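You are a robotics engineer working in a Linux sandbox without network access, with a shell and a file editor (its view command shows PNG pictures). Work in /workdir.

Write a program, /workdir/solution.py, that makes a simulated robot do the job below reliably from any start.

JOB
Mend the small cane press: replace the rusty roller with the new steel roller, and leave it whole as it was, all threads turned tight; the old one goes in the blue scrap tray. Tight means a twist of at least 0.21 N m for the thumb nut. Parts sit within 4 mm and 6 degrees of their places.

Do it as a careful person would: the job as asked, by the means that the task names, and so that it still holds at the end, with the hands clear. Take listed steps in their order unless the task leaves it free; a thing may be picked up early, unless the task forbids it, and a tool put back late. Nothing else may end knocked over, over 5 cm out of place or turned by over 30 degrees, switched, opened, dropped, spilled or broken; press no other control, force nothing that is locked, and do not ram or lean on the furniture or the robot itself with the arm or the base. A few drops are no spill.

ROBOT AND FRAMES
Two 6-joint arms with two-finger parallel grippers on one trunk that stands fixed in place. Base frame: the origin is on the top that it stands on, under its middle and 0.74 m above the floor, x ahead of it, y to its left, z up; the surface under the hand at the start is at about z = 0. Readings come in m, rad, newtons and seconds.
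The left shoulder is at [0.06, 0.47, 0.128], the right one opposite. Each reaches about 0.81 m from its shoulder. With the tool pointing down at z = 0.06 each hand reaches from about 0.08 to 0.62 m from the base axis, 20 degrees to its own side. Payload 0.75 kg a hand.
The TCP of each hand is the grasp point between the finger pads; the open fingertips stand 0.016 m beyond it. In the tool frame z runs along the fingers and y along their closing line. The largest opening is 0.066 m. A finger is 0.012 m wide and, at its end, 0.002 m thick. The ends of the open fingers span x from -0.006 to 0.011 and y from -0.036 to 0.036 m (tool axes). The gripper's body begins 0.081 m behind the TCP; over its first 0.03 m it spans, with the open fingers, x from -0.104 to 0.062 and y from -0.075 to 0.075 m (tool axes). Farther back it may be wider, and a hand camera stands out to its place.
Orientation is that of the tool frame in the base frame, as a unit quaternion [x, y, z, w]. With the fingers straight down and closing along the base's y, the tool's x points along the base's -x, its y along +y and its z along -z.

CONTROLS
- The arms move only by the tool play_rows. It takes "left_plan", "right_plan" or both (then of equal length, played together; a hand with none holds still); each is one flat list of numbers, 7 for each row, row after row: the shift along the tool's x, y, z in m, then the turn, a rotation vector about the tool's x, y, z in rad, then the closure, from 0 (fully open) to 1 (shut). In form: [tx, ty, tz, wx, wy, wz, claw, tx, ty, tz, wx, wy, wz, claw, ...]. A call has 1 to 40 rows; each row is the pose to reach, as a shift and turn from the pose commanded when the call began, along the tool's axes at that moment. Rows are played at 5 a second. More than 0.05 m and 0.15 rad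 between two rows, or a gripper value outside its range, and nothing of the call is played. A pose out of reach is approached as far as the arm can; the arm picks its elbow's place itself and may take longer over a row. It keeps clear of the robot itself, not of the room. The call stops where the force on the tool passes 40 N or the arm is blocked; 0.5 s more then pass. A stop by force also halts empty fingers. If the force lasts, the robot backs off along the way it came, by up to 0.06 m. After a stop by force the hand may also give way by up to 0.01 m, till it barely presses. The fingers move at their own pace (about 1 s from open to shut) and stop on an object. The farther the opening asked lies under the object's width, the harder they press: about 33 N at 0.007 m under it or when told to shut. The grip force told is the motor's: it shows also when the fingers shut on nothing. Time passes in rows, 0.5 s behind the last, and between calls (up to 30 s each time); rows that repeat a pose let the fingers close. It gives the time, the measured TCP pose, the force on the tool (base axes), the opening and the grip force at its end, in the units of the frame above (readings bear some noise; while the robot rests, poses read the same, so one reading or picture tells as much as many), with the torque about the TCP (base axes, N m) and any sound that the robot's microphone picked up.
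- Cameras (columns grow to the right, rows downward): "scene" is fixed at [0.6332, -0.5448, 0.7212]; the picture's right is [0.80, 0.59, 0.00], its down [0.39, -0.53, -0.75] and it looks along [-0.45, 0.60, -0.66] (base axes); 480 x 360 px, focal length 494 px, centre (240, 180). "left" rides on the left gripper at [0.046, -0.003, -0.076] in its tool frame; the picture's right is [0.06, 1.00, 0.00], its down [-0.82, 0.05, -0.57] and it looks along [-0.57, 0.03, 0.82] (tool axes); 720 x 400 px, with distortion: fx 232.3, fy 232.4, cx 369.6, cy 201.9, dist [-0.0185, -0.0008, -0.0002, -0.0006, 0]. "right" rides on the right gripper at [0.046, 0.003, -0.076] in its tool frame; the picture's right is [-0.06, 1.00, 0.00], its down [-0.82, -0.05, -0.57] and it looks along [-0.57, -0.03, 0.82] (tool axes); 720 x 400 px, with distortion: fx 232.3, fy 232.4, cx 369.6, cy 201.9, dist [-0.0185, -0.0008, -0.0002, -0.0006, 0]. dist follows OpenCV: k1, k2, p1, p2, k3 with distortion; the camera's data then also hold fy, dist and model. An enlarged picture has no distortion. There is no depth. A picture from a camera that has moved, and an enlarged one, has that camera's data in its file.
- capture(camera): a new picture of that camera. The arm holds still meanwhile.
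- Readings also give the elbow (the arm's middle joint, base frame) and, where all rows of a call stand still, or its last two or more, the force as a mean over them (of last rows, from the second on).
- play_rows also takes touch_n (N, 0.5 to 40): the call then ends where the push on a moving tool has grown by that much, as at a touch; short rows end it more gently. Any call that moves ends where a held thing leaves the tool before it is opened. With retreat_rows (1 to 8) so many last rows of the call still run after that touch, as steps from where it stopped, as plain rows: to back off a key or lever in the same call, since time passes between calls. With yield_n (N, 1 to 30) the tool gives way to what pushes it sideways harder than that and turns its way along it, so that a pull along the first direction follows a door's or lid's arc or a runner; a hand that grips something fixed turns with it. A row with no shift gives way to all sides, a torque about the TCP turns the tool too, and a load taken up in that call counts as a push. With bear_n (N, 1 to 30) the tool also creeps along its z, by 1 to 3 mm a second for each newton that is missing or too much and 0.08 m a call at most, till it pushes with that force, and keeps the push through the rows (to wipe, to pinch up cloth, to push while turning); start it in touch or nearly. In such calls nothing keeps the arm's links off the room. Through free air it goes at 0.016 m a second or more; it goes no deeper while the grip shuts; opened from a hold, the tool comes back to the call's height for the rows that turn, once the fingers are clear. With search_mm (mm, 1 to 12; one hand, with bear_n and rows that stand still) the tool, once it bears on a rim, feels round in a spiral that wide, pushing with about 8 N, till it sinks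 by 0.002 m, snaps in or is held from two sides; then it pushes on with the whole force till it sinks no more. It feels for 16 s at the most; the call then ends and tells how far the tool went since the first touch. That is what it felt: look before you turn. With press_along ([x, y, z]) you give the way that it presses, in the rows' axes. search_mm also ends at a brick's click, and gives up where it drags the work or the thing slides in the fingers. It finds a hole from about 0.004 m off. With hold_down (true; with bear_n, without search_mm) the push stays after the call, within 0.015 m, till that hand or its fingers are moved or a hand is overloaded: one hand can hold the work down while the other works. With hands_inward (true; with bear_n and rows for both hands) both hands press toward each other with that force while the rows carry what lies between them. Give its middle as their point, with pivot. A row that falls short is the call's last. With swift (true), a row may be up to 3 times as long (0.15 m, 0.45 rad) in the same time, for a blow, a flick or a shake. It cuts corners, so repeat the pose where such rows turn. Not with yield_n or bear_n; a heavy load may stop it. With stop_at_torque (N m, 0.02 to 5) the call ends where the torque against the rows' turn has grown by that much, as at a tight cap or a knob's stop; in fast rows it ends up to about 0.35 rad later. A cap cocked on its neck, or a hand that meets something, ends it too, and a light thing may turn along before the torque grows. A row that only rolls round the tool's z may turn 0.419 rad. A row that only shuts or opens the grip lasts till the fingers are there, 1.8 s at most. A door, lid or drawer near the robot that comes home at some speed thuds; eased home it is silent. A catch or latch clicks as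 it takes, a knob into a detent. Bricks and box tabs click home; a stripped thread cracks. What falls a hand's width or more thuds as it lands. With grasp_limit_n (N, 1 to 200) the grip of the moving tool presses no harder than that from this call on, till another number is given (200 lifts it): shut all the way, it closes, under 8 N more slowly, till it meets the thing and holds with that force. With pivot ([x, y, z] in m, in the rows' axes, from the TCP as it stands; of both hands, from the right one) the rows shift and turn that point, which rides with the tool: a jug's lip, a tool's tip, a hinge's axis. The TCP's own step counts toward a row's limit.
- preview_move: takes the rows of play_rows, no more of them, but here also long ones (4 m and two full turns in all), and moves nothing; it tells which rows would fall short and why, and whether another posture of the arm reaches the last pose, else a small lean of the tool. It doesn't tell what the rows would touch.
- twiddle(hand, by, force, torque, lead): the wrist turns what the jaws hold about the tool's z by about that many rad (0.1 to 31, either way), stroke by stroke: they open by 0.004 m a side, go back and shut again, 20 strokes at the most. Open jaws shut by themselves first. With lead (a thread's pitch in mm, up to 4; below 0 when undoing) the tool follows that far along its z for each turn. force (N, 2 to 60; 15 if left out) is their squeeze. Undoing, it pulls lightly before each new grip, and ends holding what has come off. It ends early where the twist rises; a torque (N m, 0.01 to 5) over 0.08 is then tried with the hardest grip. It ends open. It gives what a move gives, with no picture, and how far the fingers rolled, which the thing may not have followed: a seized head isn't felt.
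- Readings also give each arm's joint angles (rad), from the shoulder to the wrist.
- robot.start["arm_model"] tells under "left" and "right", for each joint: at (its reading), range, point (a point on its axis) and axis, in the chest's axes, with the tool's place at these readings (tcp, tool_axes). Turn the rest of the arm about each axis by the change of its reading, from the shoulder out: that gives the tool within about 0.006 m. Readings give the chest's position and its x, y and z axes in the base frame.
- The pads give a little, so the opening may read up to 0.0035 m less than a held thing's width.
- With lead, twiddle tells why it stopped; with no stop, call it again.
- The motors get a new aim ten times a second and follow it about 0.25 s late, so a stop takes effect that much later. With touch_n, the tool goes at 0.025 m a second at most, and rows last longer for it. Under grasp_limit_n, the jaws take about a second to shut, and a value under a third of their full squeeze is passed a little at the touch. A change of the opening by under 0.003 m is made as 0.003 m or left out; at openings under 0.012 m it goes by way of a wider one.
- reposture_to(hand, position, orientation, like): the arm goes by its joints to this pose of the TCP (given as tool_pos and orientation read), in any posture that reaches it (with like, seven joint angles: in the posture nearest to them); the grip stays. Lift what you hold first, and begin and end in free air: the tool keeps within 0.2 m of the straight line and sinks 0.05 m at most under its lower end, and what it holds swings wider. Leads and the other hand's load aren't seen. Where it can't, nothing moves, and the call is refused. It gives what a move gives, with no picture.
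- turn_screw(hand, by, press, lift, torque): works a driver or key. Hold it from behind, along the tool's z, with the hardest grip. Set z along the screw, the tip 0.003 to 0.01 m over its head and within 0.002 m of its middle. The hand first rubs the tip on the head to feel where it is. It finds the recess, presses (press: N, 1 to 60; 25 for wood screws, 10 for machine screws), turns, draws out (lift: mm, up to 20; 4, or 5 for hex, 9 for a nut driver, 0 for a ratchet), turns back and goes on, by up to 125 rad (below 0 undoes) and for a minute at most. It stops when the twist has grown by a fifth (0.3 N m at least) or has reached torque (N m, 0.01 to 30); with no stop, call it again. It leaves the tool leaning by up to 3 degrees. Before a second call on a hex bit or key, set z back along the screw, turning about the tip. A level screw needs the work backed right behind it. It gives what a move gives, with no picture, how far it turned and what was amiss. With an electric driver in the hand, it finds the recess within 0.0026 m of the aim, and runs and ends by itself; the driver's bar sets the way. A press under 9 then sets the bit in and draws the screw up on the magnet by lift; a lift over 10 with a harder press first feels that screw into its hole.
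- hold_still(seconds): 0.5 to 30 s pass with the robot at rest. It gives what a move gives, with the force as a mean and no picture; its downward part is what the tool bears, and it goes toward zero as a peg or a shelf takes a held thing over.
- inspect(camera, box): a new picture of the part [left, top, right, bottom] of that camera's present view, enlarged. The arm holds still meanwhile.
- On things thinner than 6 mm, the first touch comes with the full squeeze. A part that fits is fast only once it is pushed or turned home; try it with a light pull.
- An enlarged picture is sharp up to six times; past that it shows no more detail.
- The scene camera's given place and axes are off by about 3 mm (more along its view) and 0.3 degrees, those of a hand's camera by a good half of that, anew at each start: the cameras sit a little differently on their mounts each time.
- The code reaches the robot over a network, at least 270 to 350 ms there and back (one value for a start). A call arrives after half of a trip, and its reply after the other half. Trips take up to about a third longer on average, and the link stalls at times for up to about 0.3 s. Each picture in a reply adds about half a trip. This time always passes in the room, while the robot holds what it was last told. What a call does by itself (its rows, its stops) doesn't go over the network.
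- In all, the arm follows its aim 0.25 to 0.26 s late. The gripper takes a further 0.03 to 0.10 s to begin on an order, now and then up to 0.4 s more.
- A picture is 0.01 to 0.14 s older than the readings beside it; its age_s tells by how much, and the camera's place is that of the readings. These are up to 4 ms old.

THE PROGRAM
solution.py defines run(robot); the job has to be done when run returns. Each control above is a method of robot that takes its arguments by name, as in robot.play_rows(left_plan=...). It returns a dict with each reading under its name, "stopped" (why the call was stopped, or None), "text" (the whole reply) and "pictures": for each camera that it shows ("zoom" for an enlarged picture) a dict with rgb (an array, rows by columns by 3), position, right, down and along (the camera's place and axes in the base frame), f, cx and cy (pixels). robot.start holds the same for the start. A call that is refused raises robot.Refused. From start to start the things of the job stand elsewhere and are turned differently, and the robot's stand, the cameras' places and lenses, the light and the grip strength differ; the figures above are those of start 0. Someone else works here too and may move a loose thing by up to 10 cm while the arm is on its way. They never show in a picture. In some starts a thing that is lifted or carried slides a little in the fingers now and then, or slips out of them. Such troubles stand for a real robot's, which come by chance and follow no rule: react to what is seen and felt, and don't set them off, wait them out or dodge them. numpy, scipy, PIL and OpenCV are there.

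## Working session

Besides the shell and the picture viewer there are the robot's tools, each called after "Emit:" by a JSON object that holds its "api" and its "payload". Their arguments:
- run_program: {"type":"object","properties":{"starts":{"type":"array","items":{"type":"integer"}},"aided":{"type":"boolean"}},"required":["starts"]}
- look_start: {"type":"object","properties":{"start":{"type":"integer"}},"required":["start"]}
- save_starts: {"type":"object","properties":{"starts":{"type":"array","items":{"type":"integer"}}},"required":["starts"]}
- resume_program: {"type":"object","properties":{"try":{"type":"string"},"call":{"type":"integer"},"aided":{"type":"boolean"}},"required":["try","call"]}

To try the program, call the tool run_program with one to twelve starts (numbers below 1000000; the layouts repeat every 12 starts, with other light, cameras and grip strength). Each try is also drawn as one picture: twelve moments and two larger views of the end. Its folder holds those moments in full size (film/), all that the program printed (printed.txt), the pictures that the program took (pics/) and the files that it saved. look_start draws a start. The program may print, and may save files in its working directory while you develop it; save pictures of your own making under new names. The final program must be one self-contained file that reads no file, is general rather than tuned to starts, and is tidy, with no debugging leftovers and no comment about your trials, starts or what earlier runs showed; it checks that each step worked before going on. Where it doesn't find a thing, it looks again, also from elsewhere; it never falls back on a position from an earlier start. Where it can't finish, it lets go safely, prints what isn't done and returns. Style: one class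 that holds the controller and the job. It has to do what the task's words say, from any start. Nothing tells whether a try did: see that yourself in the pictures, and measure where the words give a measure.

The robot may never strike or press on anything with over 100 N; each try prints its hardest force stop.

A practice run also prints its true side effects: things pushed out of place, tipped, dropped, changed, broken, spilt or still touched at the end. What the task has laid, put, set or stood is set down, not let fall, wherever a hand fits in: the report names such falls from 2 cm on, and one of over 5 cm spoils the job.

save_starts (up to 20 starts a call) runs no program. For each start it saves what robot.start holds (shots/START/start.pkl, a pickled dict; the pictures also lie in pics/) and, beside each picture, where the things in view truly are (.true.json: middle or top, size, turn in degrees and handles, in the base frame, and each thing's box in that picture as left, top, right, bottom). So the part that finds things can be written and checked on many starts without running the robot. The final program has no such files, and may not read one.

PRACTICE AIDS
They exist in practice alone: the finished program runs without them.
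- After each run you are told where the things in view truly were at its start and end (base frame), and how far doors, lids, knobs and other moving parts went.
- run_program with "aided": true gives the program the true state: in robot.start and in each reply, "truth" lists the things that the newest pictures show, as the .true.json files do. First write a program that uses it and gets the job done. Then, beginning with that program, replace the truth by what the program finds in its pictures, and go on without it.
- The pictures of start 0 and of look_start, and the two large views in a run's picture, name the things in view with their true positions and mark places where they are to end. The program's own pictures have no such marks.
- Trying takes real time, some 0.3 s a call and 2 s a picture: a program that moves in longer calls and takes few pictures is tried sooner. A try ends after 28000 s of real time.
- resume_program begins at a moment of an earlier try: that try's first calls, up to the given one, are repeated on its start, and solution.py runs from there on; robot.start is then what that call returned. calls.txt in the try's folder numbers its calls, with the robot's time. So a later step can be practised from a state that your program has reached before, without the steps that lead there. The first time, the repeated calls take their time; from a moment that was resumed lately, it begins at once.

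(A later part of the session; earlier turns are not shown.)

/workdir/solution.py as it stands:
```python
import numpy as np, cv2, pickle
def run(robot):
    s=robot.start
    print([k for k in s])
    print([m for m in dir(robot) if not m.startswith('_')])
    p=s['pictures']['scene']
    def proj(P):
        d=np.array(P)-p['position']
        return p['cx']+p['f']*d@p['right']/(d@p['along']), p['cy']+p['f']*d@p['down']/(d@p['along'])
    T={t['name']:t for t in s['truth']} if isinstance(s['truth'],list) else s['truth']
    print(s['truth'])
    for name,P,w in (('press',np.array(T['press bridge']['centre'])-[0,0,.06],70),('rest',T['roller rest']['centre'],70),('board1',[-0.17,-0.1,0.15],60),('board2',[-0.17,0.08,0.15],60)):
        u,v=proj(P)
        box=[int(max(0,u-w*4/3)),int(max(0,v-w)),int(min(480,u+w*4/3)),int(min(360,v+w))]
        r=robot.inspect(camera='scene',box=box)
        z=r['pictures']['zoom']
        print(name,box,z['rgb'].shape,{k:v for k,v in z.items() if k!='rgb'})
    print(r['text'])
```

Emit:
{"api": "run_program", "payload": {"starts": [10,0,7], "aided": true}}

```text
start 10: the program ran to its end; ended at 2 s after 4 calls; force stops 0; side effects: none; picture: runs/003_start10/film.png
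truly, at the start (base frame, m): new steel roller middle [0.238, -0.248, 0.036], turned 89.0 degrees; dark top roller middle [0.17, -0.047, 0.116], turned 90.0 degrees; press bridge middle [0.17, -0.05, 0.15], turned 90.0 degrees; thumb nut middle [0.194, -0.108, 0.162], turned 90.0 degrees; thumb nut middle [0.146, 0.008, 0.162], turned 90.0 degrees; rusty roller middle [0.17, -0.047, 0.066], turned 90.0 degrees; blue scrap tray inside top [0.157, 0.248, 0.004], turned 68.0 degrees; roller rest middle [0.16, -0.251, 0.021], turned 89.0 degrees; blue scrap tray middle [0.157, 0.248, 0.018], turned 68.0 degrees
truly, at the end (base frame, m): new steel roller middle [0.238, -0.248, 0.036], turned 89.0 degrees; dark top roller middle [0.17, -0.047, 0.116], turned 90.0 degrees; press bridge middle [0.17, -0.05, 0.15], turned 90.0 degrees; thumb nut middle [0.194, -0.108, 0.162], turned 90.0 degrees; thumb nut middle [0.146, 0.008, 0.162], turned 90.0 degrees; rusty roller middle [0.17, -0.047, 0.066], turned 90.0 degrees; blue scrap tray inside top [0.157, 0.248, 0.004], turned 68.0 degrees; roller rest middle [0.16, -0.251, 0.021], turned 89.0 degrees; blue scrap tray middle [0.157, 0.248, 0.018], turned 68.0 degrees
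s', 'right_elbow', 'chest position', 'chest axes', 'truth', 'pictures', 'arm_model']
['Refused', 'start']
[{'name': 'new steel roller', 'centre': [0.238, -0.248, 0.036], 'size': [0.149, 0.047, 0.047], 'yaw': 89.0, 'tilt': 0, 'foot_top_z': [0.013, 0.06]}, {'name': 'dark top roller', 'centre': [0.17, -0.047, 0.116], 'size': [0.149, 0.047, 0.047], 'yaw': 90.0, 'tilt': 0, 'foot_top_z': [0.092, 0.139]}, {'name': 'press bridge', 'centre': [0.17, -0.05, 0.15], 'size': [0.144, 0.072, 0.052], 'yaw': 90.0, 'tilt': 0, 'foot_top_z': [0.124, 0.176]}, {'name': 'thumb nut', 'centre': [0.194, -0.108, 0.162], 'size': [0.031, 0.031, 0.024], 'yaw': 90.0, 'tilt': 0, 'foot_top_z': [0.15, 0.174]}, {'name': 'thumb nut', 'centre': [0.146, 0.008, 0.162], 'size': [0.031, 0.031, 0.024], 'yaw': 90.0, 'tilt': 0, 'foot_top_z': [0.15, 0.174]}, {'name': 'rusty roller', 'centre': [0.17, -0.047, 0.066], 'size': [0.149, 0.047, 0.047], 'yaw': 90.0, 'tilt': 0, 'foot_top_z': [0.043, 0.09]}, {'name': 'blue scrap tray inside', 'top': [0.157, 0.248, 0.004], 'size': [0.188, 0.118], 'yaw': 68.0}, {'name': 'roller rest', 'centre': [0.16, -0.251, 0.021], 'size': [0.136, 0.21, 0.041], 'yaw': 89.0, 'tilt': 0, 'foot_top_z': [0.0, 0.041]}, {'name': 'blue scrap tray', 'centre': [0.157, 0.248, 0.018], 'size': [0.2, 0.13, 0.035], 'yaw': 68.0, 'tilt': 0, 'foot_top_z': [0.0, 0.035]}]
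press [134, 133, 321, 273] (360, 480, 3) {'position': array([0.805 , 0.5986, 0.7624]), 'right': array([-0.6919,  0.722 ,  0.    ]), 'down': array([ 0.3998,  0.3832, -0.8326]), 'along': array([-0.6012, -0.5761, -0.5538]), 'f': 1173.6, 'cx': 272.1, 'cy': 121.0, 'age_s': 0.038}
rest [87, 122, 273, 262] (360, 480, 3) {'position': array([0.805 , 0.5986, 0.7624]), 'right': array([-0.6919,  0.722 ,  0.    ]), 'down': array([ 0.3998,  0.3832, -0.8326]), 'along': array([-0.6012, -0.5761, -0.5538]), 'f': 1175.6, 'cx': 394.3, 'cy': 149.1, 'age_s': 0.013}
board1 [218, 69, 378, 189] (360, 480, 3) {'position': array([0.805 , 0.5986, 0.7624]), 'right': array([-0.6919,  0.722 ,  0.    ]), 'down': array([ 0.3998,  0.3832, -0.8326]), 'along': array([-0.6012, -0.5761, -0.5538]), 'f': 1371.6, 'cx': 66.0, 'cy': 333.0, 'age_s': 0.018}
board2 [272, 90, 432, 210] (360, 480, 3) {'position': array([0.805 , 0.5986, 0.7624]), 'right': array([-0.6919,  0.722 ,  0.    ]), 'down': array([ 0.3998,  0.3832, -0.8326]), 'along': array([-0.6012, -0.5761, -0.5538]), 'f': 1371.6, 'cx': -96.0, 'cy': 270.0, 'age_s': 0.037}
3.00 times; it has an f, cx and cy of its own

start 0: the program ran to its end; ended at 2 s after 4 calls; force stops 0; side effects: none; picture: runs/003_start0/film.png
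truly, at the start (base frame, m): new steel roller middle [0.174, -0.241, 0.036], turned 66.0 degrees; dark top roller middle [0.22, 0.003, 0.116], turned 90.0 degrees; press bridge middle [0.22, 0.0, 0.15], turned 90.0 degrees; thumb nut middle [0.244, -0.058, 0.162], turned 90.0 degrees; thumb nut middle [0.196, 0.058, 0.162], turned 90.0 degrees; rusty roller middle [0.22, 0.003, 0.066], turned 90.0 degrees; blue scrap tray inside top [0.196, 0.25, 0.004], turned 90.0 degrees; blue scrap tray middle [0.196, 0.25, 0.018], turned 90.0 degrees; roller rest middle [0.1, -0.215, 0.021], turned 66.0 degrees
truly, at the end (base frame, m): new steel roller middle [0.174, -0.241, 0.036], turned 66.0 degrees; dark top roller middle [0.22, 0.003, 0.116], turned 90.0 degrees; press bridge middle [0.22, 0.0, 0.15], turned 90.0 degrees; thumb nut middle [0.244, -0.058, 0.162], turned 90.0 degrees; thumb nut middle [0.196, 0.058, 0.162], turned 90.0 degrees; rusty roller middle [0.22, 0.003, 0.066], turned 90.0 degrees; blue scrap tray inside top [0.196, 0.25, 0.004], turned 90.0 degrees; blue scrap tray middle [0.196, 0.25, 0.018], turned 90.0 degrees; roller rest middle [0.1, -0.215, 0.021], turned 66.0 degrees
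oint angles', 'right_elbow', 'chest position', 'chest axes', 'truth', 'pictures', 'arm_model']
['Refused', 'start']
[{'name': 'new steel roller', 'centre': [0.174, -0.241, 0.036], 'size': [0.149, 0.047, 0.047], 'yaw': 66.0, 'tilt': 0, 'foot_top_z': [0.013, 0.06]}, {'name': 'dark top roller', 'centre': [0.22, 0.003, 0.116], 'size': [0.149, 0.047, 0.047], 'yaw': 90.0, 'tilt': 0, 'foot_top_z': [0.092, 0.139]}, {'name': 'press bridge', 'centre': [0.22, 0.0, 0.15], 'size': [0.144, 0.072, 0.052], 'yaw': 90.0, 'tilt': 0, 'foot_top_z': [0.124, 0.176]}, {'name': 'thumb nut', 'centre': [0.244, -0.058, 0.162], 'size': [0.031, 0.031, 0.024], 'yaw': 90.0, 'tilt': 0, 'foot_top_z': [0.15, 0.174]}, {'name': 'thumb nut', 'centre': [0.196, 0.058, 0.162], 'size': [0.031, 0.031, 0.024], 'yaw': 90.0, 'tilt': 0, 'foot_top_z': [0.15, 0.174]}, {'name': 'rusty roller', 'centre': [0.22, 0.003, 0.066], 'size': [0.149, 0.047, 0.047], 'yaw': 90.0, 'tilt': 0, 'foot_top_z': [0.043, 0.09]}, {'name': 'blue scrap tray inside', 'top': [0.196, 0.25, 0.004], 'size': [0.188, 0.118], 'yaw': 90.0}, {'name': 'blue scrap tray', 'centre': [0.196, 0.25, 0.018], 'size': [0.2, 0.13, 0.035], 'yaw': 90.0, 'tilt': 0, 'foot_top_z': [0.0, 0.035]}, {'name': 'roller rest', 'centre': [0.1, -0.215, 0.021], 'size': [0.136, 0.21, 0.041], 'yaw': 66.0, 'tilt': 0, 'foot_top_z': [0.0, 0.041]}]
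press [142, 122, 328, 262] (360, 480, 3) {'position': array([ 0.6332, -0.5448,  0.7212]), 'right': array([0.8042, 0.5944, 0.    ]), 'down': array([ 0.3924, -0.5309, -0.7511]), 'along': array([-0.4465,  0.604 , -0.6602]), 'f': 1271.7, 'cx': 252.9, 'cy': 149.1, 'age_s': 0.08}
rest [18, 187, 205, 327] (360, 480, 3) {'position': array([ 0.6332, -0.5448,  0.7212]), 'right': array([0.8042, 0.5944, 0.    ]), 'down': array([ 0.3924, -0.5309, -0.7511]), 'along': array([-0.4465,  0.604 , -0.6602]), 'f': 1269.4, 'cx': 569.8, 'cy': -17.6, 'age_s': 0.072}
board1 [0, 59, 132, 179] (360, 480, 3) {'position': array([ 0.6332, -0.5448,  0.7212]), 'right': array([0.8042, 0.5944, 0.    ]), 'down': array([ 0.3924, -0.5309, -0.7511]), 'along': array([-0.4465,  0.604 , -0.6602]), 'f': 1483.6, 'cx': 720.0, 'cy': 363.0, 'age_s': 0.065}
board2 [38, 23, 198, 143] (360, 480, 3) {'position': array([ 0.6332, -0.5448,  0.7212]), 'right': array([0.8042, 0.5944, 0.    ]), 'down': array([ 0.3924, -0.5309, -0.7511]), 'along': array([-0.4465,  0.604 , -0.6602]), 'f': 1483.6, 'cx': 606.0, 'cy': 471.0, 'age_s': 0.057}
3.00 times; it has an f, cx and cy of its own

start 7: the program ran to its end; ended at 2 s after 4 calls; force stops 0; side effects: none; picture: runs/003_start7/film.png
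truly, at the start (base frame, m): new steel roller middle [0.25, -0.265, 0.036], turned 74.0 degrees; dark top roller middle [0.17, 0.003, 0.116], turned 90.0 degrees; press bridge middle [0.17, 0.0, 0.15], turned 90.0 degrees; thumb nut middle [0.194, -0.058, 0.162], turned 90.0 degrees; thumb nut middle [0.146, 0.058, 0.162], turned 90.0 degrees; rusty roller middle [0.17, 0.003, 0.066], turned 90.0 degrees; blue scrap tray inside top [0.209, 0.265, 0.004], turned 85.0 degrees; blue scrap tray middle [0.209, 0.265, 0.018], turned 85.0 degrees; roller rest middle [0.174, -0.248, 0.021], turned 74.0 degrees
truly, at the end (base frame, m): new steel roller middle [0.25, -0.265, 0.036], turned 74.0 degrees; dark top roller middle [0.17, 0.003, 0.116], turned 90.0 degrees; press bridge middle [0.17, 0.0, 0.15], turned 90.0 degrees; thumb nut middle [0.194, -0.058, 0.162], turned 90.0 degrees; thumb nut middle [0.146, 0.058, 0.162], turned 90.0 degrees; rusty roller middle [0.17, 0.003, 0.066], turned 90.0 degrees; blue scrap tray inside top [0.209, 0.265, 0.004], turned 85.0 degrees; blue scrap tray middle [0.209, 0.265, 0.018], turned 85.0 degrees; roller rest middle [0.174, -0.248, 0.021], turned 74.0 degrees
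gles', 'right_elbow', 'chest position', 'chest axes', 'truth', 'pictures', 'arm_model']
['Refused', 'start']
[{'name': 'new steel roller', 'centre': [0.25, -0.265, 0.036], 'size': [0.149, 0.047, 0.047], 'yaw': 74.0, 'tilt': 0, 'foot_top_z': [0.013, 0.06]}, {'name': 'dark top roller', 'centre': [0.17, 0.003, 0.116], 'size': [0.149, 0.047, 0.047], 'yaw': 90.0, 'tilt': 0, 'foot_top_z': [0.092, 0.139]}, {'name': 'press bridge', 'centre': [0.17, 0.0, 0.15], 'size': [0.144, 0.072, 0.052], 'yaw': 90.0, 'tilt': 0, 'foot_top_z': [0.124, 0.176]}, {'name': 'thumb nut', 'centre': [0.194, -0.058, 0.162], 'size': [0.031, 0.031, 0.024], 'yaw': 90.0, 'tilt': 0, 'foot_top_z': [0.15, 0.174]}, {'name': 'thumb nut', 'centre': [0.146, 0.058, 0.162], 'size': [0.031, 0.031, 0.024], 'yaw': 90.0, 'tilt': 0, 'foot_top_z': [0.15, 0.174]}, {'name': 'rusty roller', 'centre': [0.17, 0.003, 0.066], 'size': [0.149, 0.047, 0.047], 'yaw': 90.0, 'tilt': 0, 'foot_top_z': [0.043, 0.09]}, {'name': 'blue scrap tray inside', 'top': [0.209, 0.265, 0.004], 'size': [0.188, 0.118], 'yaw': 85.0}, {'name': 'blue scrap tray', 'centre': [0.209, 0.265, 0.018], 'size': [0.2, 0.13, 0.035], 'yaw': 85.0, 'tilt': 0, 'foot_top_z': [0.0, 0.035]}, {'name': 'roller rest', 'centre': [0.174, -0.248, 0.021], 'size': [0.136, 0.21, 0.041], 'yaw': 74.0, 'tilt': 0, 'foot_top_z': [0.0, 0.041]}]
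press [175, 105, 362, 245] (360, 480, 3) {'position': array([0.5737, 0.6618, 0.6689]), 'right': array([-0.8927,  0.4507,  0.    ]), 'down': array([ 0.2739,  0.5424, -0.7942]), 'along': array([-0.3579, -0.709 , -0.6077]), 'f': 1147.6, 'cx': 166.8, 'cy': 192.8, 'age_s': 0.02}
rest [126, 76, 313, 216] (360, 480, 3) {'position': array([0.5737, 0.6618, 0.6689]), 'right': array([-0.8927,  0.4507,  0.    ]), 'down': array([ 0.2739,  0.5424, -0.7942]), 'along': array([-0.3579, -0.709 , -0.6077]), 'f': 1147.6, 'cx': 292.6, 'cy': 267.3, 'age_s': 0.048}
board1 [287, 38, 447, 158] (360, 480, 3) {'position': array([0.5737, 0.6618, 0.6689]), 'right': array([-0.8927,  0.4507,  0.    ]), 'down': array([ 0.2739,  0.5424, -0.7942]), 'along': array([-0.3579, -0.709 , -0.6077]), 'f': 1341.2, 'cx': -141.0, 'cy': 426.0, 'age_s': 0.035}
board2 [340, 71, 480, 191] (360, 480, 3) {'position': array([0.5737, 0.6618, 0.6689]), 'right': array([-0.8927,  0.4507,  0.    ]), 'down': array([ 0.2739,  0.5424, -0.7942]), 'along': array([-0.3579, -0.709 , -0.6077]), 'f': 1341.2, 'cx': -240.0, 'cy': 327.0, 'age_s': 0.03}
3.00 times; it has an f, cx and cy of its own
```

```bash
cd /workdir; ls runs/003_start10 runs/003_start10/pics; cat runs/003_start10/calls.txt; python3 -c "
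import cv2,numpy as np,glob
rows=[]
for s in (10,0,7):
    fs=sorted(glob.glob(f'runs/003_start{s}/pics/*zoom.png'))
    rows.append(np.hstack([cv2.resize(cv2.imread(f),(480,360)) for f in fs]))
cv2.imwrite('pics/z.png',np.vstack(rows))
"
```

```text
runs/003_start10:
calls.txt
film
film.png
pics
printed.txt
solution.py

runs/003_start10/pics:
000_left.json
000_left.png
000_right.json
000_right.png
000_scene.json
000_scene.png
001_zoom.json
001_zoom.png
002_zoom.json
002_zoom.png
003_zoom.json
003_zoom.png
004_zoom.json
004_zoom.png
1 0.2 s inspect
2 0.7 s inspect
3 1.3 s inspect
4 1.8 s inspect
```

View /workdir/pics/z.png

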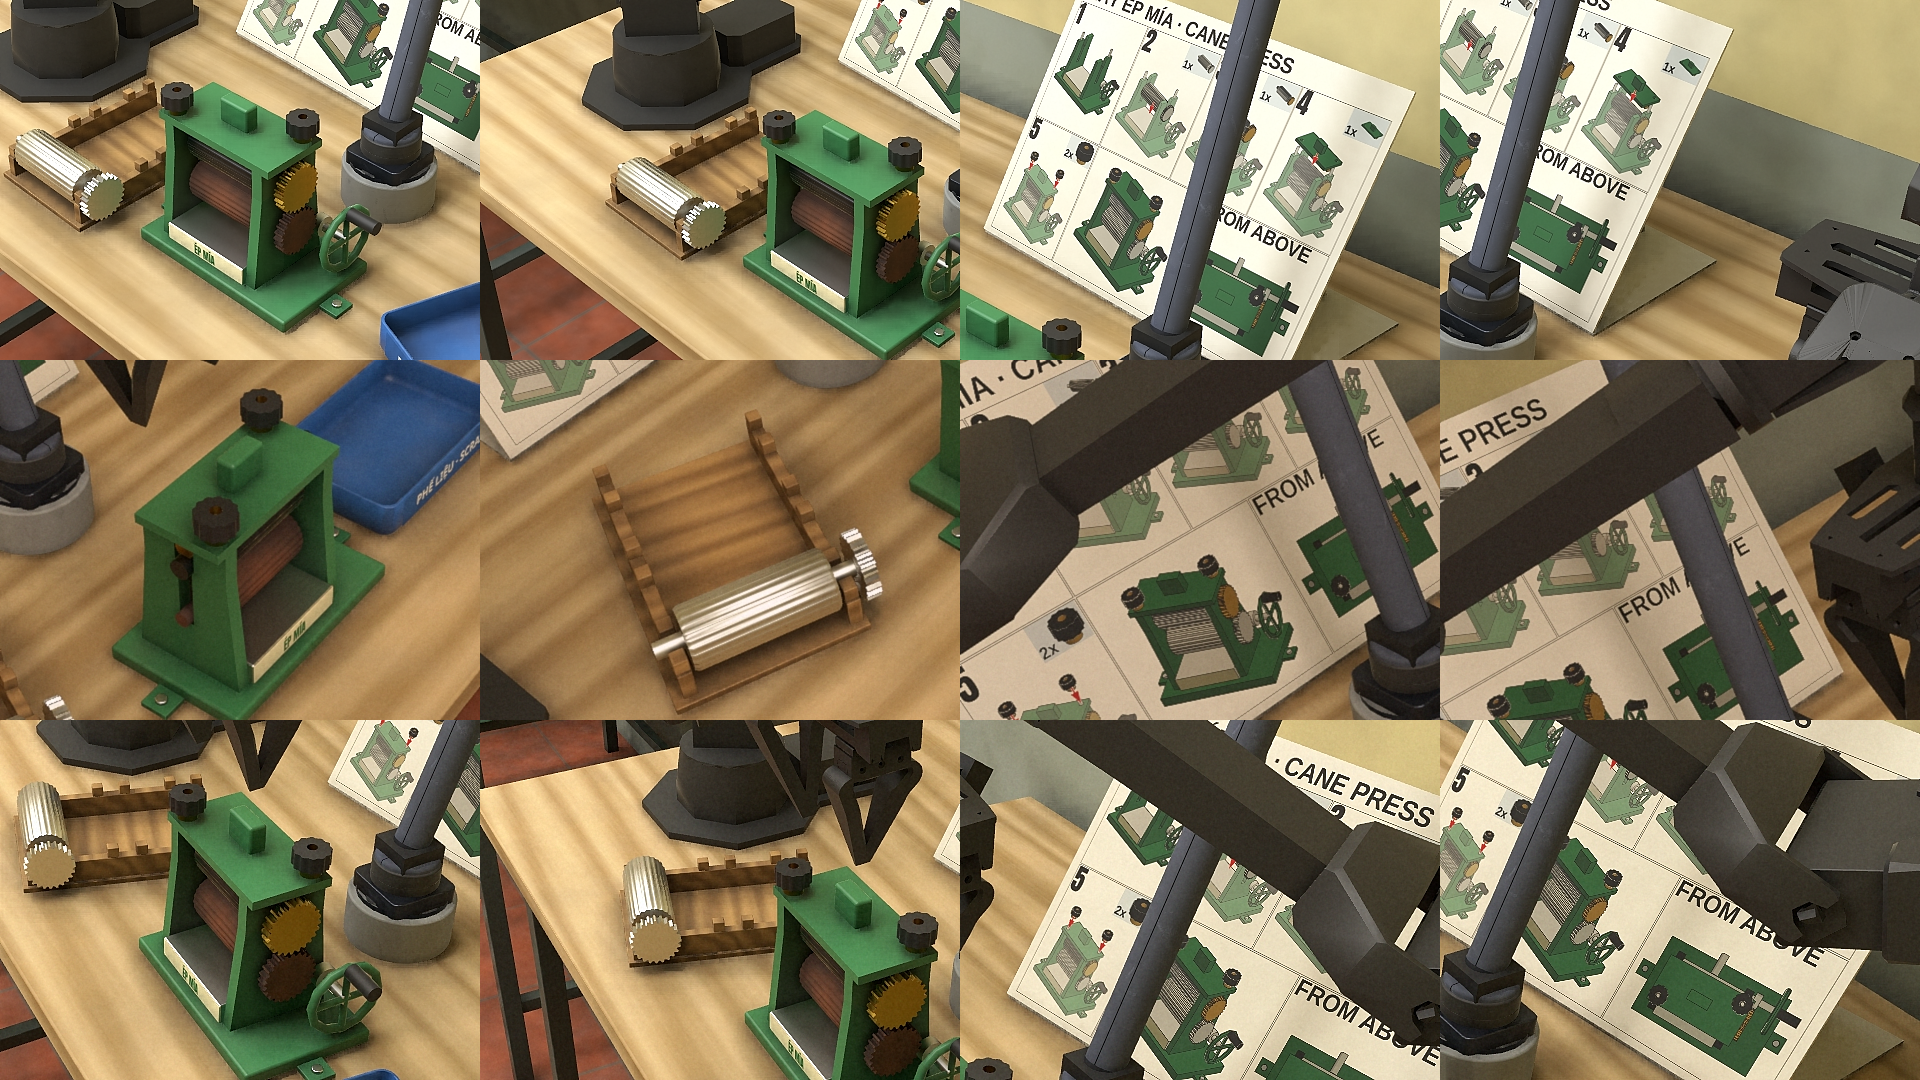

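```bash
cd /workdir; mkdir -p dev; cat > dev/base0.py <<'EOF'
import numpy as np, cv2, pickle
from scipy.spatial.transform import Rotation as Rot
np.set_printoptions(precision=4,suppress=True,linewidth=150)
def down(yaw_deg,pitch_deg=0,roll_deg=0):
    # yaw: direction in which the camera looks (tool -x); pitch>0 makes the camera look more downward
    return Rot.from_euler('z',yaw_deg,degrees=True).as_matrix()@np.diag([-1.,1,-1])@Rot.from_euler('yx',[pitch_deg,roll_deg],degrees=True).as_matrix()
class B:
    def __init__(s,robot):
        s.r=robot; s.last=robot.start; s.log=[]; s.claw={'left':0,'right':0}
        s.cmd={h:s.pose(h) for h in ('left','right')}
    def pose(s,h):
        return np.array(s.last[h+'_tool_pos']),Rot.from_quat(s.last[h+'_orientation']).as_matrix()
    def call(s,name,**k):
        r=getattr(s.r,name)(**k)
        if 'left_tool_pos' in r: s.last=r
        s.log.append((name,k,{a:b for a,b in r.items() if a!='pictures'},{c:{a:b for a,b in p.items() if a!='rgb'} for c,p in r.get('pictures',{}).items()}))
        return r
    def go(s,h,p,R=None,claw=None,step=0.03,astep=0.12,hold=0,**k):
        p0,R0=s.cmd[h]
        R=R0 if R is None else R
        if claw is not None: s.claw[h]=claw
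        d=R0.T@(np.array(p)-p0); w=Rot.from_matrix(R0.T@R).as_rotvec()
        n=max(1,int(np.ceil(max(np.linalg.norm(d)/step,np.linalg.norm(w)/astep))))
        n=min(n,40-hold)
        rows=[]
        for i in list(range(1,n+1))+[n]*hold:
            rows+=list(d*i/n)+list(w*i/n)+[s.claw[h]]
        r=s.call('play_rows',**{h+'_plan':[float(x) for x in rows]},**k)
        s.cmd[h]=(np.array(p,float),R)
        pm,Rm=s.pose(h)
        print(h,'t',r['time_s'],'to',np.array(p),'err',(pm-p)*1000,np.degrees(Rot.from_matrix(Rm@R.T).as_rotvec()).round(1),'F',r[h+'_wrist_force'],'gap',r[h+'_finger_gap'],r['stopped'],list(r['pictures']))
        return r
    def save(s):
        pickle.dump(s.log,open('log.pkl','wb'))
EOF
cat dev/base0.py > solution.py; cat >> solution.py <<'EOF'
def run(robot):
    b=B(robot)
    T={t['name']:t for t in robot.start['truth']}
    c=np.array(T['press bridge']['centre'])
    r=b.go('left',[0.25,0.3,0.32],down(-45))
    print(r['text'])
    for off,yaw,pit in (([0,-0.08,0.12],90,0),([0,-0.04,0.08],90,0),([0,0,0.07],90,0),([0,-0.05,0.08],90,20),([0,-0.13,0.0],90,0),([0,-0.13,-0.03],90,-20),([0.1,-0.1,0.05],130,0),([0.13,0,0.05],180,0),([0.15,0,-0.02],180,0)):
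        r=b.go('right',c+off,down(yaw,pit))
        b.call('capture',camera='right')
    b.go('right',c+[0.1,-0.2,0.15],down(110))
    for off,yaw,pit in (([0,0.08,0.12],-90,0),([0,0.04,0.08],-90,0),([0,0.15,0.0],-90,0),([0.1,0.1,0.05],-130,0)):
        r=b.go('left',c+off,down(yaw,pit))
        b.call('capture',camera='left')
    r=b.call('inspect',camera='left',box=[180,0,540,200]);print(r['text'],r['pictures']['zoom']['rgb'].shape)
    b.save()
EOF
```

```text
(no output)
```

Emit:
{"api": "run_program", "payload": {"starts": [10], "aided": true}}

```text
start 10: the program ran to its end; ended at 38 s after 29 calls; force stops 0; side effects: none; picture: runs/004_start10/film.png
truly, at the start (base frame, m): new steel roller middle [0.238, -0.248, 0.036], turned 89.0 degrees; dark top roller middle [0.17, -0.047, 0.116], turned 90.0 degrees; press bridge middle [0.17, -0.05, 0.15], turned 90.0 degrees; thumb nut middle [0.194, -0.108, 0.162], turned 90.0 degrees; thumb nut middle [0.146, 0.008, 0.162], turned 90.0 degrees; rusty roller middle [0.17, -0.047, 0.066], turned 90.0 degrees; blue scrap tray inside top [0.157, 0.248, 0.004], turned 68.0 degrees; roller rest middle [0.16, -0.251, 0.021], turned 89.0 degrees; blue scrap tray middle [0.157, 0.248, 0.018], turned 68.0 degrees
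truly, at the end (base frame, m): new steel roller middle [0.238, -0.248, 0.036], turned 89.0 degrees; dark top roller middle [0.17, -0.047, 0.116], turned 90.0 degrees; press bridge middle [0.17, -0.05, 0.15], turned 90.0 degrees; thumb nut middle [0.194, -0.108, 0.162], turned 90.0 degrees; thumb nut middle [0.146, 0.008, 0.162], turned 90.0 degrees; rusty roller middle [0.17, -0.047, 0.066], turned 90.0 degrees; blue scrap tray inside top [0.157, 0.248, 0.004], turned 68.0 degrees; blue scrap tray middle [0.157, 0.248, 0.018], turned 68.0 degrees; roller rest middle [0.16, -0.251, 0.021], turned 89.0 degrees
 err [-1.   4.4  0.4] [ 0.4 -0.3  0.8] F [-4.2, 2.6, -3.5] gap 0.066 None []
time_s: 2.1
left_tool_pos: [0.249, 0.3044, 0.3204]
left_orientation: [0.376, 0.927, 0.004, 0.001]
left_wrist_force: [-4.2, 2.6, -3.5]
left_wrist_torque: [0.2, 0.14, 0.0]
left_finger_gap: 0.066
left_finger_force: 0.1
left_joint angles: [0.726, -0.312, 0.0, 1.585, -0.009, 1.871, -0.049]
left_elbow: [0.034, 0.4929, 0.4321]
right_tool_pos: [0.2766, -0.222, 0.347]
right_orientation: [0.0, 1.0, -0.003, -0.003]
right_wrist_force: [1.7, 1.6, 2.3]
right_wrist_torque: [-0.04, 0.14, 0.05]
right_finger_gap: 0.066
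right_finger_force: 0.0
right_joint angles: [0.853, -0.016, 0.0, 1.183, 0.0, 1.984, 0.853]
right_elbow: [0.0961, -0.4292, 0.4291]
left joints allow a turn about the tool's z of: [2.967, -2.967]
chest position: [0.0001, 0.0001, 0.128]
chest axes: [[1.0, 0.0, 0.0], [0.0, 1.0, 0.0], [0.0, 0.0, 1.0]]
right t 5.8 to [ 0.17 -0.13  0.27] err [-0.2 -2.1  5.6] [ 0.7 -0.6 -0.3] F [0.8, 1.7, 6.0] gap 0.066 None []
right t 7.5 to [ 0.17 -0.09  0.23] err [-1.2 -5.3  1.3] [-0.4 -0.2  0.2] F [-2.9, -10.5, -5.4] gap 0.066 None []
right t 9.3 to [ 0.17 -0.05  0.22] err [ 0.9 -3.6 -0.1] [-0.  -0.5  0.2] F [-2.3, -12.6, -7.1] gap 0.066 None []
right t 11.3 to [ 0.17 -0.1   0.23] err [-0.3 -0.2 -0.3] [ 0.4 -0.5  0. ] F [-2.9, -13.6, -6.9] gap 0.066 None []
right t 13.5 to [ 0.17 -0.18  0.15] err [ 0.3  2.  -4.8] [-1.4 -0.2  0.3] F [3.4, 10.6, 1.1] gap 0.066 None []
right t 15.5 to [ 0.17 -0.18  0.12] err [ 0.2  1.4 -4.5] [-1.4  0.1  0.3] F [3.1, 9.8, 1.3] gap 0.066 None []
right t 18.3 to [ 0.27 -0.15  0.2 ] err [-2.  -1.8  0.1] [ 0.2  0.1 -0.2] F [-6.8, -8.0, -4.6] gap 0.066 None []
right t 21.3 to [ 0.3  -0.05  0.2 ] err [ 0.1 -2.4  0. ] [-0.1 -0.1 -0.3] F [-7.9, -14.2, -8.2] gap 0.066 None []
right t 23.2 to [ 0.32 -0.05  0.13] err [-1.3  0.9  5.6] [ 0.3 -0.3  0.1] F [1.1, 3.0, 4.9] gap 0.066 None []
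right t 26.8 to [ 0.27 -0.25  0.3 ] err [ 2.   4.1 -6.3] [-0.8  0.5  0.6] F [3.6, 4.0, -0.2] gap 0.066 None []
left t 29.7 to [0.17 0.03 0.27] err [-0.7  1.  -2.7] [ 0.8 -0.6  0.6] F [-3.5, 13.4, -7.7] gap 0.066 None []
left t 31.6 to [ 0.17 -0.01  0.23] err [ 1.9  2.1 -3.9] [ 1.1 -0.5 -0. ] F [-3.0, 13.5, -4.4] gap 0.066 None []
left t 33.9 to [0.17 0.1  0.15] err [  0.3  -0.6 -12. ] [ 2.3  0.  -0. ] F [2.5, -9.9, 0.8] gap 0.066 None []
left t 36.5 to [0.27 0.05 0.2 ] err [-2.3  1.8 -4.1] [ 0.6 -0.5  0.6] F [-6.9, 11.0, -5.4] gap 0.066 None []
1.94 times; it has an f, cx and cy of its own (399, 720, 3)
```

```bash
cd /workdir; ls runs/004_start10 runs/004_start10/pics | head -60; cat > dev/mont.py <<'EOF'
import cv2,numpy as np,sys
def mont(fs,out,cols=2,w=720,label=True):
    ims=[]
    for f in fs:
        im=cv2.imread(f) if isinstance(f,str) else f
        im=cv2.resize(im,(w,int(im.shape[0]*w/im.shape[1])),interpolation=cv2.INTER_AREA if w<im.shape[1] else cv2.INTER_CUBIC)
        if label and isinstance(f,str): cv2.putText(im,f.split('/')[-1][:-4],(4,im.shape[0]-6),0,0.5,(0,255,255),1)
        ims.append(im)
    H=max(i.shape[0] for i in ims)
    ims=[np.pad(i,((0,H-i.shape[0]),(0,0),(0,0))) for i in ims]
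    while len(ims)%cols: ims.append(np.zeros_like(ims[0]))
    cv2.imwrite(out,np.vstack([np.hstack(ims[i:i+cols]) for i in range(0,len(ims),cols)]))
if __name__=='__main__':
    mont(sys.argv[4:],sys.argv[1],int(sys.argv[2]),int(sys.argv[3]))
EOF
python3 dev/mont.py pics/m.png 3 640 $(ls runs/004_start10/pics/*.png | tail -n +4)
```

```text
runs/004_start10:
calls.txt
film
film.png
log.pkl
pics
printed.txt
solution.py

runs/004_start10/pics:
000_left.json
000_left.png
000_right.json
000_right.png
000_scene.json
000_scene.png
004_right.json
004_right.png
006_right.json
006_right.png
008_right.json
008_right.png
011_right.json
011_right.png
013_right.json
013_right.png
015_right.json
015_right.png
018_right.json
018_right.png
020_right.json
020_right.png
022_right.json
022_right.png
027_left.json
027_left.png
029_left.json
029_left.png
031_left.json
031_left.png
034_left.json
034_left.png
035_zoom.json
035_zoom.png
```

View /workdir/pics/m.png

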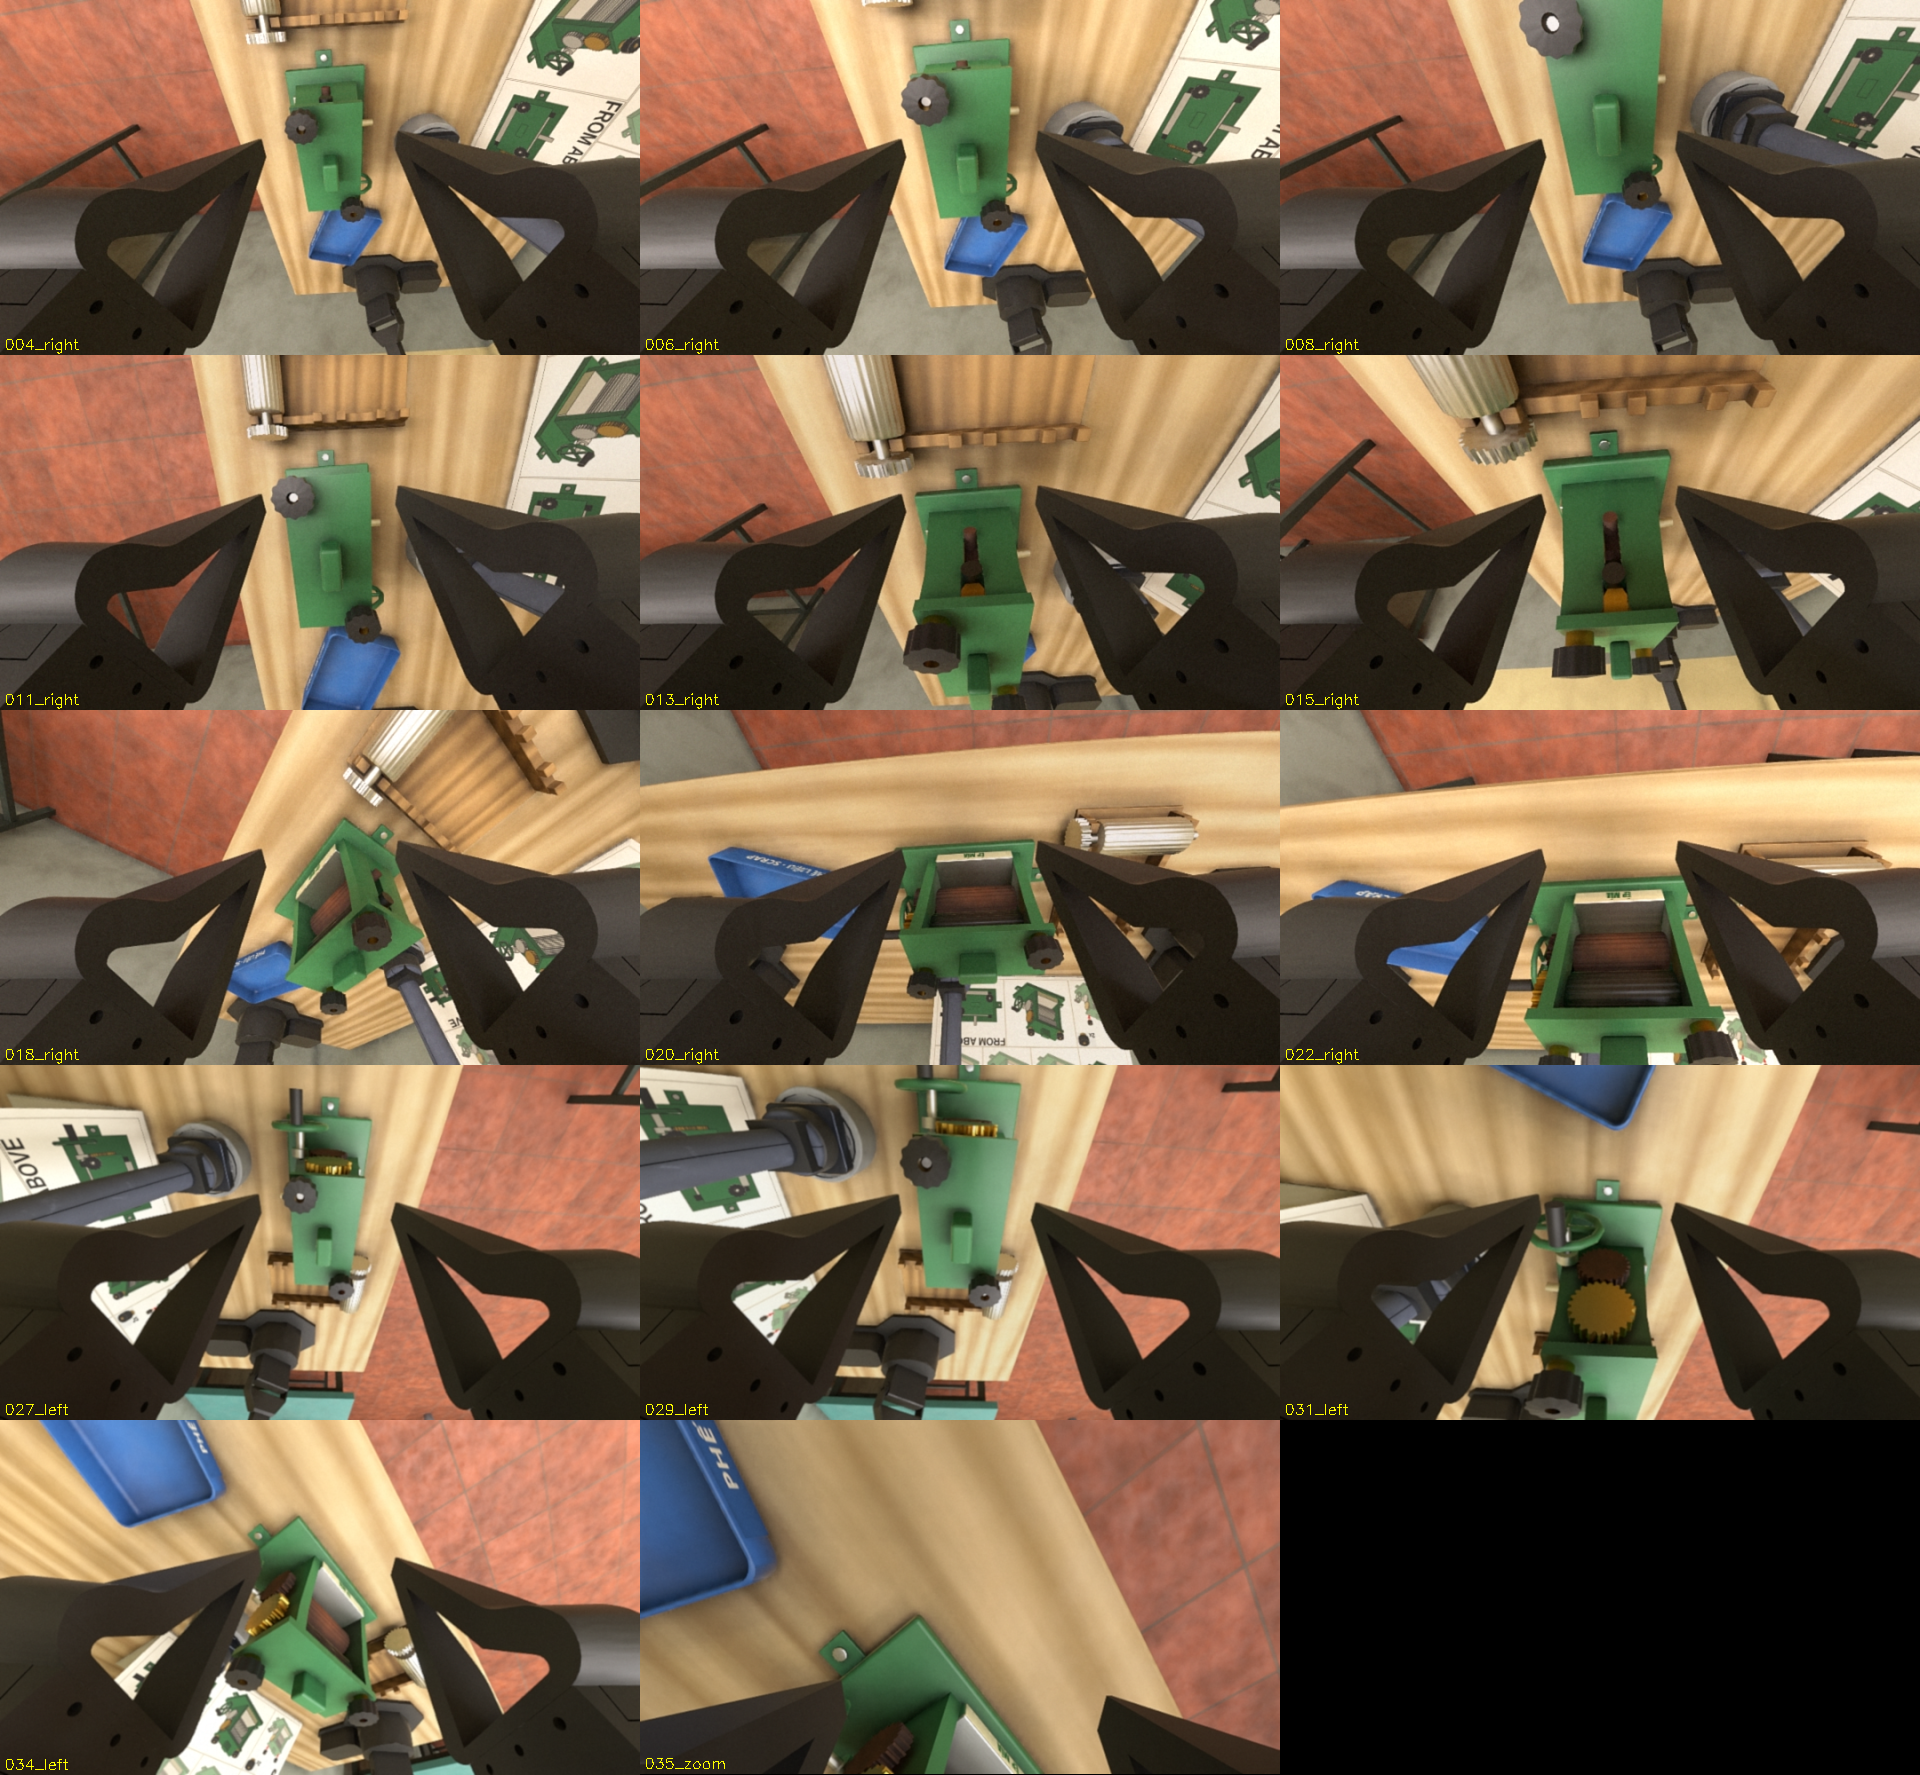

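```bash
cd /workdir; cat >> dev/base0.py <<'EOF'
    def campose(s,h):
        p,R=s.pose(h); sg=-1 if h=='left' else 1
        right=np.array([-0.058*sg,0.998,0]); along=np.array([-0.572,-0.033*sg,0.819]); dn=np.cross(along,right)
        return p+R@np.array([0.046,0.003*sg,-0.076]),R@np.stack([right,dn,along],1)
    def zoom(s,h,P,k=3):
        c,Rc=s.campose(h); d=Rc.T@(np.array(P)-c)
        u,v=369.6+232.3*d[0]/d[2],201.9+232.3*d[1]/d[2]
        w,hh=360/k,200/k
        u=np.clip(u,w,720-w); v=np.clip(v,hh,400-hh)
        return s.call('inspect',camera=h,box=[int(u-w),int(v-hh),int(u+w),int(v+hh)])
EOF
cat dev/base0.py > solution.py; cat >> solution.py <<'EOF'
def run(robot):
    b=B(robot)
    T={t['name']:t for t in robot.start['truth']}
    c=np.array(T['press bridge']['centre']); rc=np.array(T['roller rest']['centre']); nr=np.array(T['new steel roller']['centre'])
    b.go('left',[0.25,0.3,0.32],down(-45))
    for off,yaw,pit,zs in (([0,-0.10,0.10],90,-10,[([0,0,-0.05],1.7)]),([0,-0.12,0.03],90,-25,[([0,-0.06,-0.09],2),([0.02,-0.06,0],3)]),([0.1,-0.1,0.07],135,-20,[([0,0,-0.06],1.7)]),([0.12,0,0.05],180,-25,[([0,0,-0.07],1.4)])):
        b.go('right',c+off,down(yaw,pit))
        for o,k in zs: b.zoom('right',c+o,k)
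    b.go('right',rc+[0,-0.02,0.2],down(90,0)); b.zoom('right',rc,1.8)
    b.go('right',nr+[0,0.0,0.12],down(90,10)); b.zoom('right',nr,2)
    b.go('right',rc+[0.02,0,0.17],down(0,10)); b.zoom('right',rc,1.6)
    b.go('right',rc+[0.16,0,0.10],down(180,-15)); b.zoom('right',nr,2)
    b.go('right',c+[0.1,-0.2,0.15],down(110))
    b.call('inspect',camera='right',box=[240,100,480,233])
    for off,yaw,pit,zs in (([0,0.10,0.10],-90,-10,[([0,0.03,-0.05],1.7)]),([0,0.15,0.03],-90,-25,[([0,0.07,-0.07],1.8)]),([0.1,0.1,0.07],-135,-20,[([0,0,-0.06],1.7)])):
        b.go('left',c+off,down(yaw,pit))
        for o,k in zs: b.zoom('left',c+o,k)
    b.save()
EOF
```

```text
(no output)
```

Emit:
{"api": "run_program", "payload": {"starts": [9], "aided": true}}

```text
start 9: the program ran to its end; ended at 44 s after 26 calls; force stops 0; side effects: none; picture: runs/005_start9/film.png
truly, at the start (base frame, m): new steel roller middle [0.222, -0.238, 0.036], turned 83.0 degrees; dark top roller middle [0.22, -0.047, 0.116], turned 90.0 degrees; press bridge middle [0.22, -0.05, 0.15], turned 90.0 degrees; thumb nut middle [0.244, -0.108, 0.162], turned 90.0 degrees; thumb nut middle [0.196, 0.008, 0.162], turned 90.0 degrees; rusty roller middle [0.22, -0.047, 0.066], turned 90.0 degrees; roller rest middle [0.144, -0.234, 0.021], turned 83.0 degrees; blue scrap tray middle [0.122, 0.238, 0.018], turned 89.0 degrees
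truly, at the end (base frame, m): new steel roller middle [0.222, -0.238, 0.036], turned 83.0 degrees; dark top roller middle [0.22, -0.047, 0.116], turned 90.0 degrees; press bridge middle [0.22, -0.05, 0.15], turned 90.0 degrees; thumb nut middle [0.244, -0.108, 0.162], turned 90.0 degrees; thumb nut middle [0.196, 0.008, 0.162], turned 90.0 degrees; rusty roller middle [0.22, -0.047, 0.066], turned 90.0 degrees; blue scrap tray inside top [0.122, 0.238, 0.004], turned 89.0 degrees; roller rest middle [0.144, -0.234, 0.021], turned 83.0 degrees; blue scrap tray middle [0.122, 0.238, 0.018], turned 89.0 degrees
left t 2.1 to [0.25 0.3  0.32] err [-3.4  2.  -1.6] [0.7 0.3 0.4] F [-5.8, 5.7, -7.8] gap 0.066 None []
right t 5.8 to [ 0.22 -0.15  0.25] err [ 3.2  1.6 -4.9] [-1.1  0.4 -0.6] F [6.1, 9.0, 5.0] gap 0.066 None []
right t 7.8 to [ 0.22 -0.17  0.18] err [ 2.2  0.8 -3.9] [-0.9  0.4  0.2] F [4.9, 8.7, 2.8] gap 0.066 None []
right t 11.2 to [ 0.32 -0.15  0.22] err [-1.7 -2.6  2.7] [ 0.5 -0.1 -0.3] F [-8.9, -7.3, -5.9] gap 0.066 None []
right t 13.9 to [ 0.34 -0.05  0.2 ] err [ 0.6 -6.6  5.5] [ 0.  -0.7 -3.1] F [-7.4, -8.2, -3.3] gap 0.066 None []
right t 18.1 to [ 0.144 -0.254  0.221] err [-8.6  4.5 -2.7] [ 0.2 -0.4 -2.3] F [3.5, 7.3, 3.6] gap 0.066 None []
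right t 20.2 to [ 0.222 -0.238  0.156] err [-12.5  -3.4   2.2] [ 0.2 -0.4 -2.3] F [-4.1, -7.3, -3.5] gap 0.066 None []
right t 24.4 to [ 0.164 -0.234  0.191] err [-8.1  3.5 -2.5] [-0.7 -0.1 -2.2] F [4.8, 6.7, 1.0] gap 0.066 None []
right t 31.1 to [ 0.304 -0.234  0.121] err [-12.4  -4.    2.4] [ 0.2 -0.3 -2.7] F [-7.7, -5.9, -2.9] gap 0.066 None []
right t 34.9 to [ 0.32 -0.25  0.3 ] err [-10.3  -5.   -7.5] [-0.3  0.5 -2.2] F [-0.2, -1.5, -6.8] gap 0.066 None []
left t 38.0 to [0.22 0.05 0.25] err [ 1.8  3.9 -4.6] [ 1.2 -0.4  0.5] F [-4.8, 12.6, -5.8] gap 0.066 None []
left t 40.0 to [0.22 0.1  0.18] err [ 1.8 -3.6 -8.7] [ 2.3 -0.  -0.2] F [4.5, -11.1, 3.6] gap 0.066 None []
left t 42.7 to [0.32 0.05 0.22] err [-1.7  1.9 -3.8] [ 1.  -0.1  0.2] F [-11.6, 13.0, -6.9] gap 0.066 None []
```

```bash
cd /workdir; python3 -c "
import pickle
L=pickle.load(open('runs/005_start9/log.pkl','rb'))
for n,k,r,p in L[8:9]: print(r['text'])
"; python3 dev/mont.py pics/m.png 2 720 $(ls runs/005_start9/pics/*zoom.png | head -6);  python3 dev/mont.py pics/m2.png 2 720 $(ls runs/005_start9/pics/*zoom.png | tail -n +7)
```

```text
time_s: 13.9
left_tool_pos: [0.2472, 0.2998, 0.3202]
left_orientation: [0.381, 0.925, 0.004, 0.0]
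left_wrist_force: [-1.7, 2.0, -2.5]
left_wrist_torque: [0.02, 0.1, 0.04]
left_finger_gap: 0.066
left_finger_force: 0.0
left_joint angles: [0.744, -0.304, 0.0, 1.578, -0.007, 1.873, -0.042]
left_elbow: [0.0361, 0.492, 0.4319]
right_tool_pos: [0.3406, -0.0566, 0.2055]
right_orientation: [0.977, -0.026, -0.21, -0.006]
right_wrist_force: [-7.4, -8.2, -3.3]
right_wrist_torque: [0.12, -0.15, -0.16]
right_finger_gap: 0.066
right_finger_force: 0.0
right_joint angles: [0.845, 0.88, 0.0, 0.3, 0.408, 2.194, -2.044]
right_elbow: [0.239, -0.2688, 0.273]
right hand out of reach, approached as far as the arm can: row 7 (row 7: joint 5 at its end (1 is at the shoulder); short by 0.006 m and 0.035 rad)
right joints allow a turn about the tool's z of: [5.061, -0.873]
chest position: [0.0001, 0.0001, 0.128]
chest axes: [[1.0, 0.0, 0.0], [0.0, 1.0, 0.0], [0.0, 0.0, 1.0]]
```

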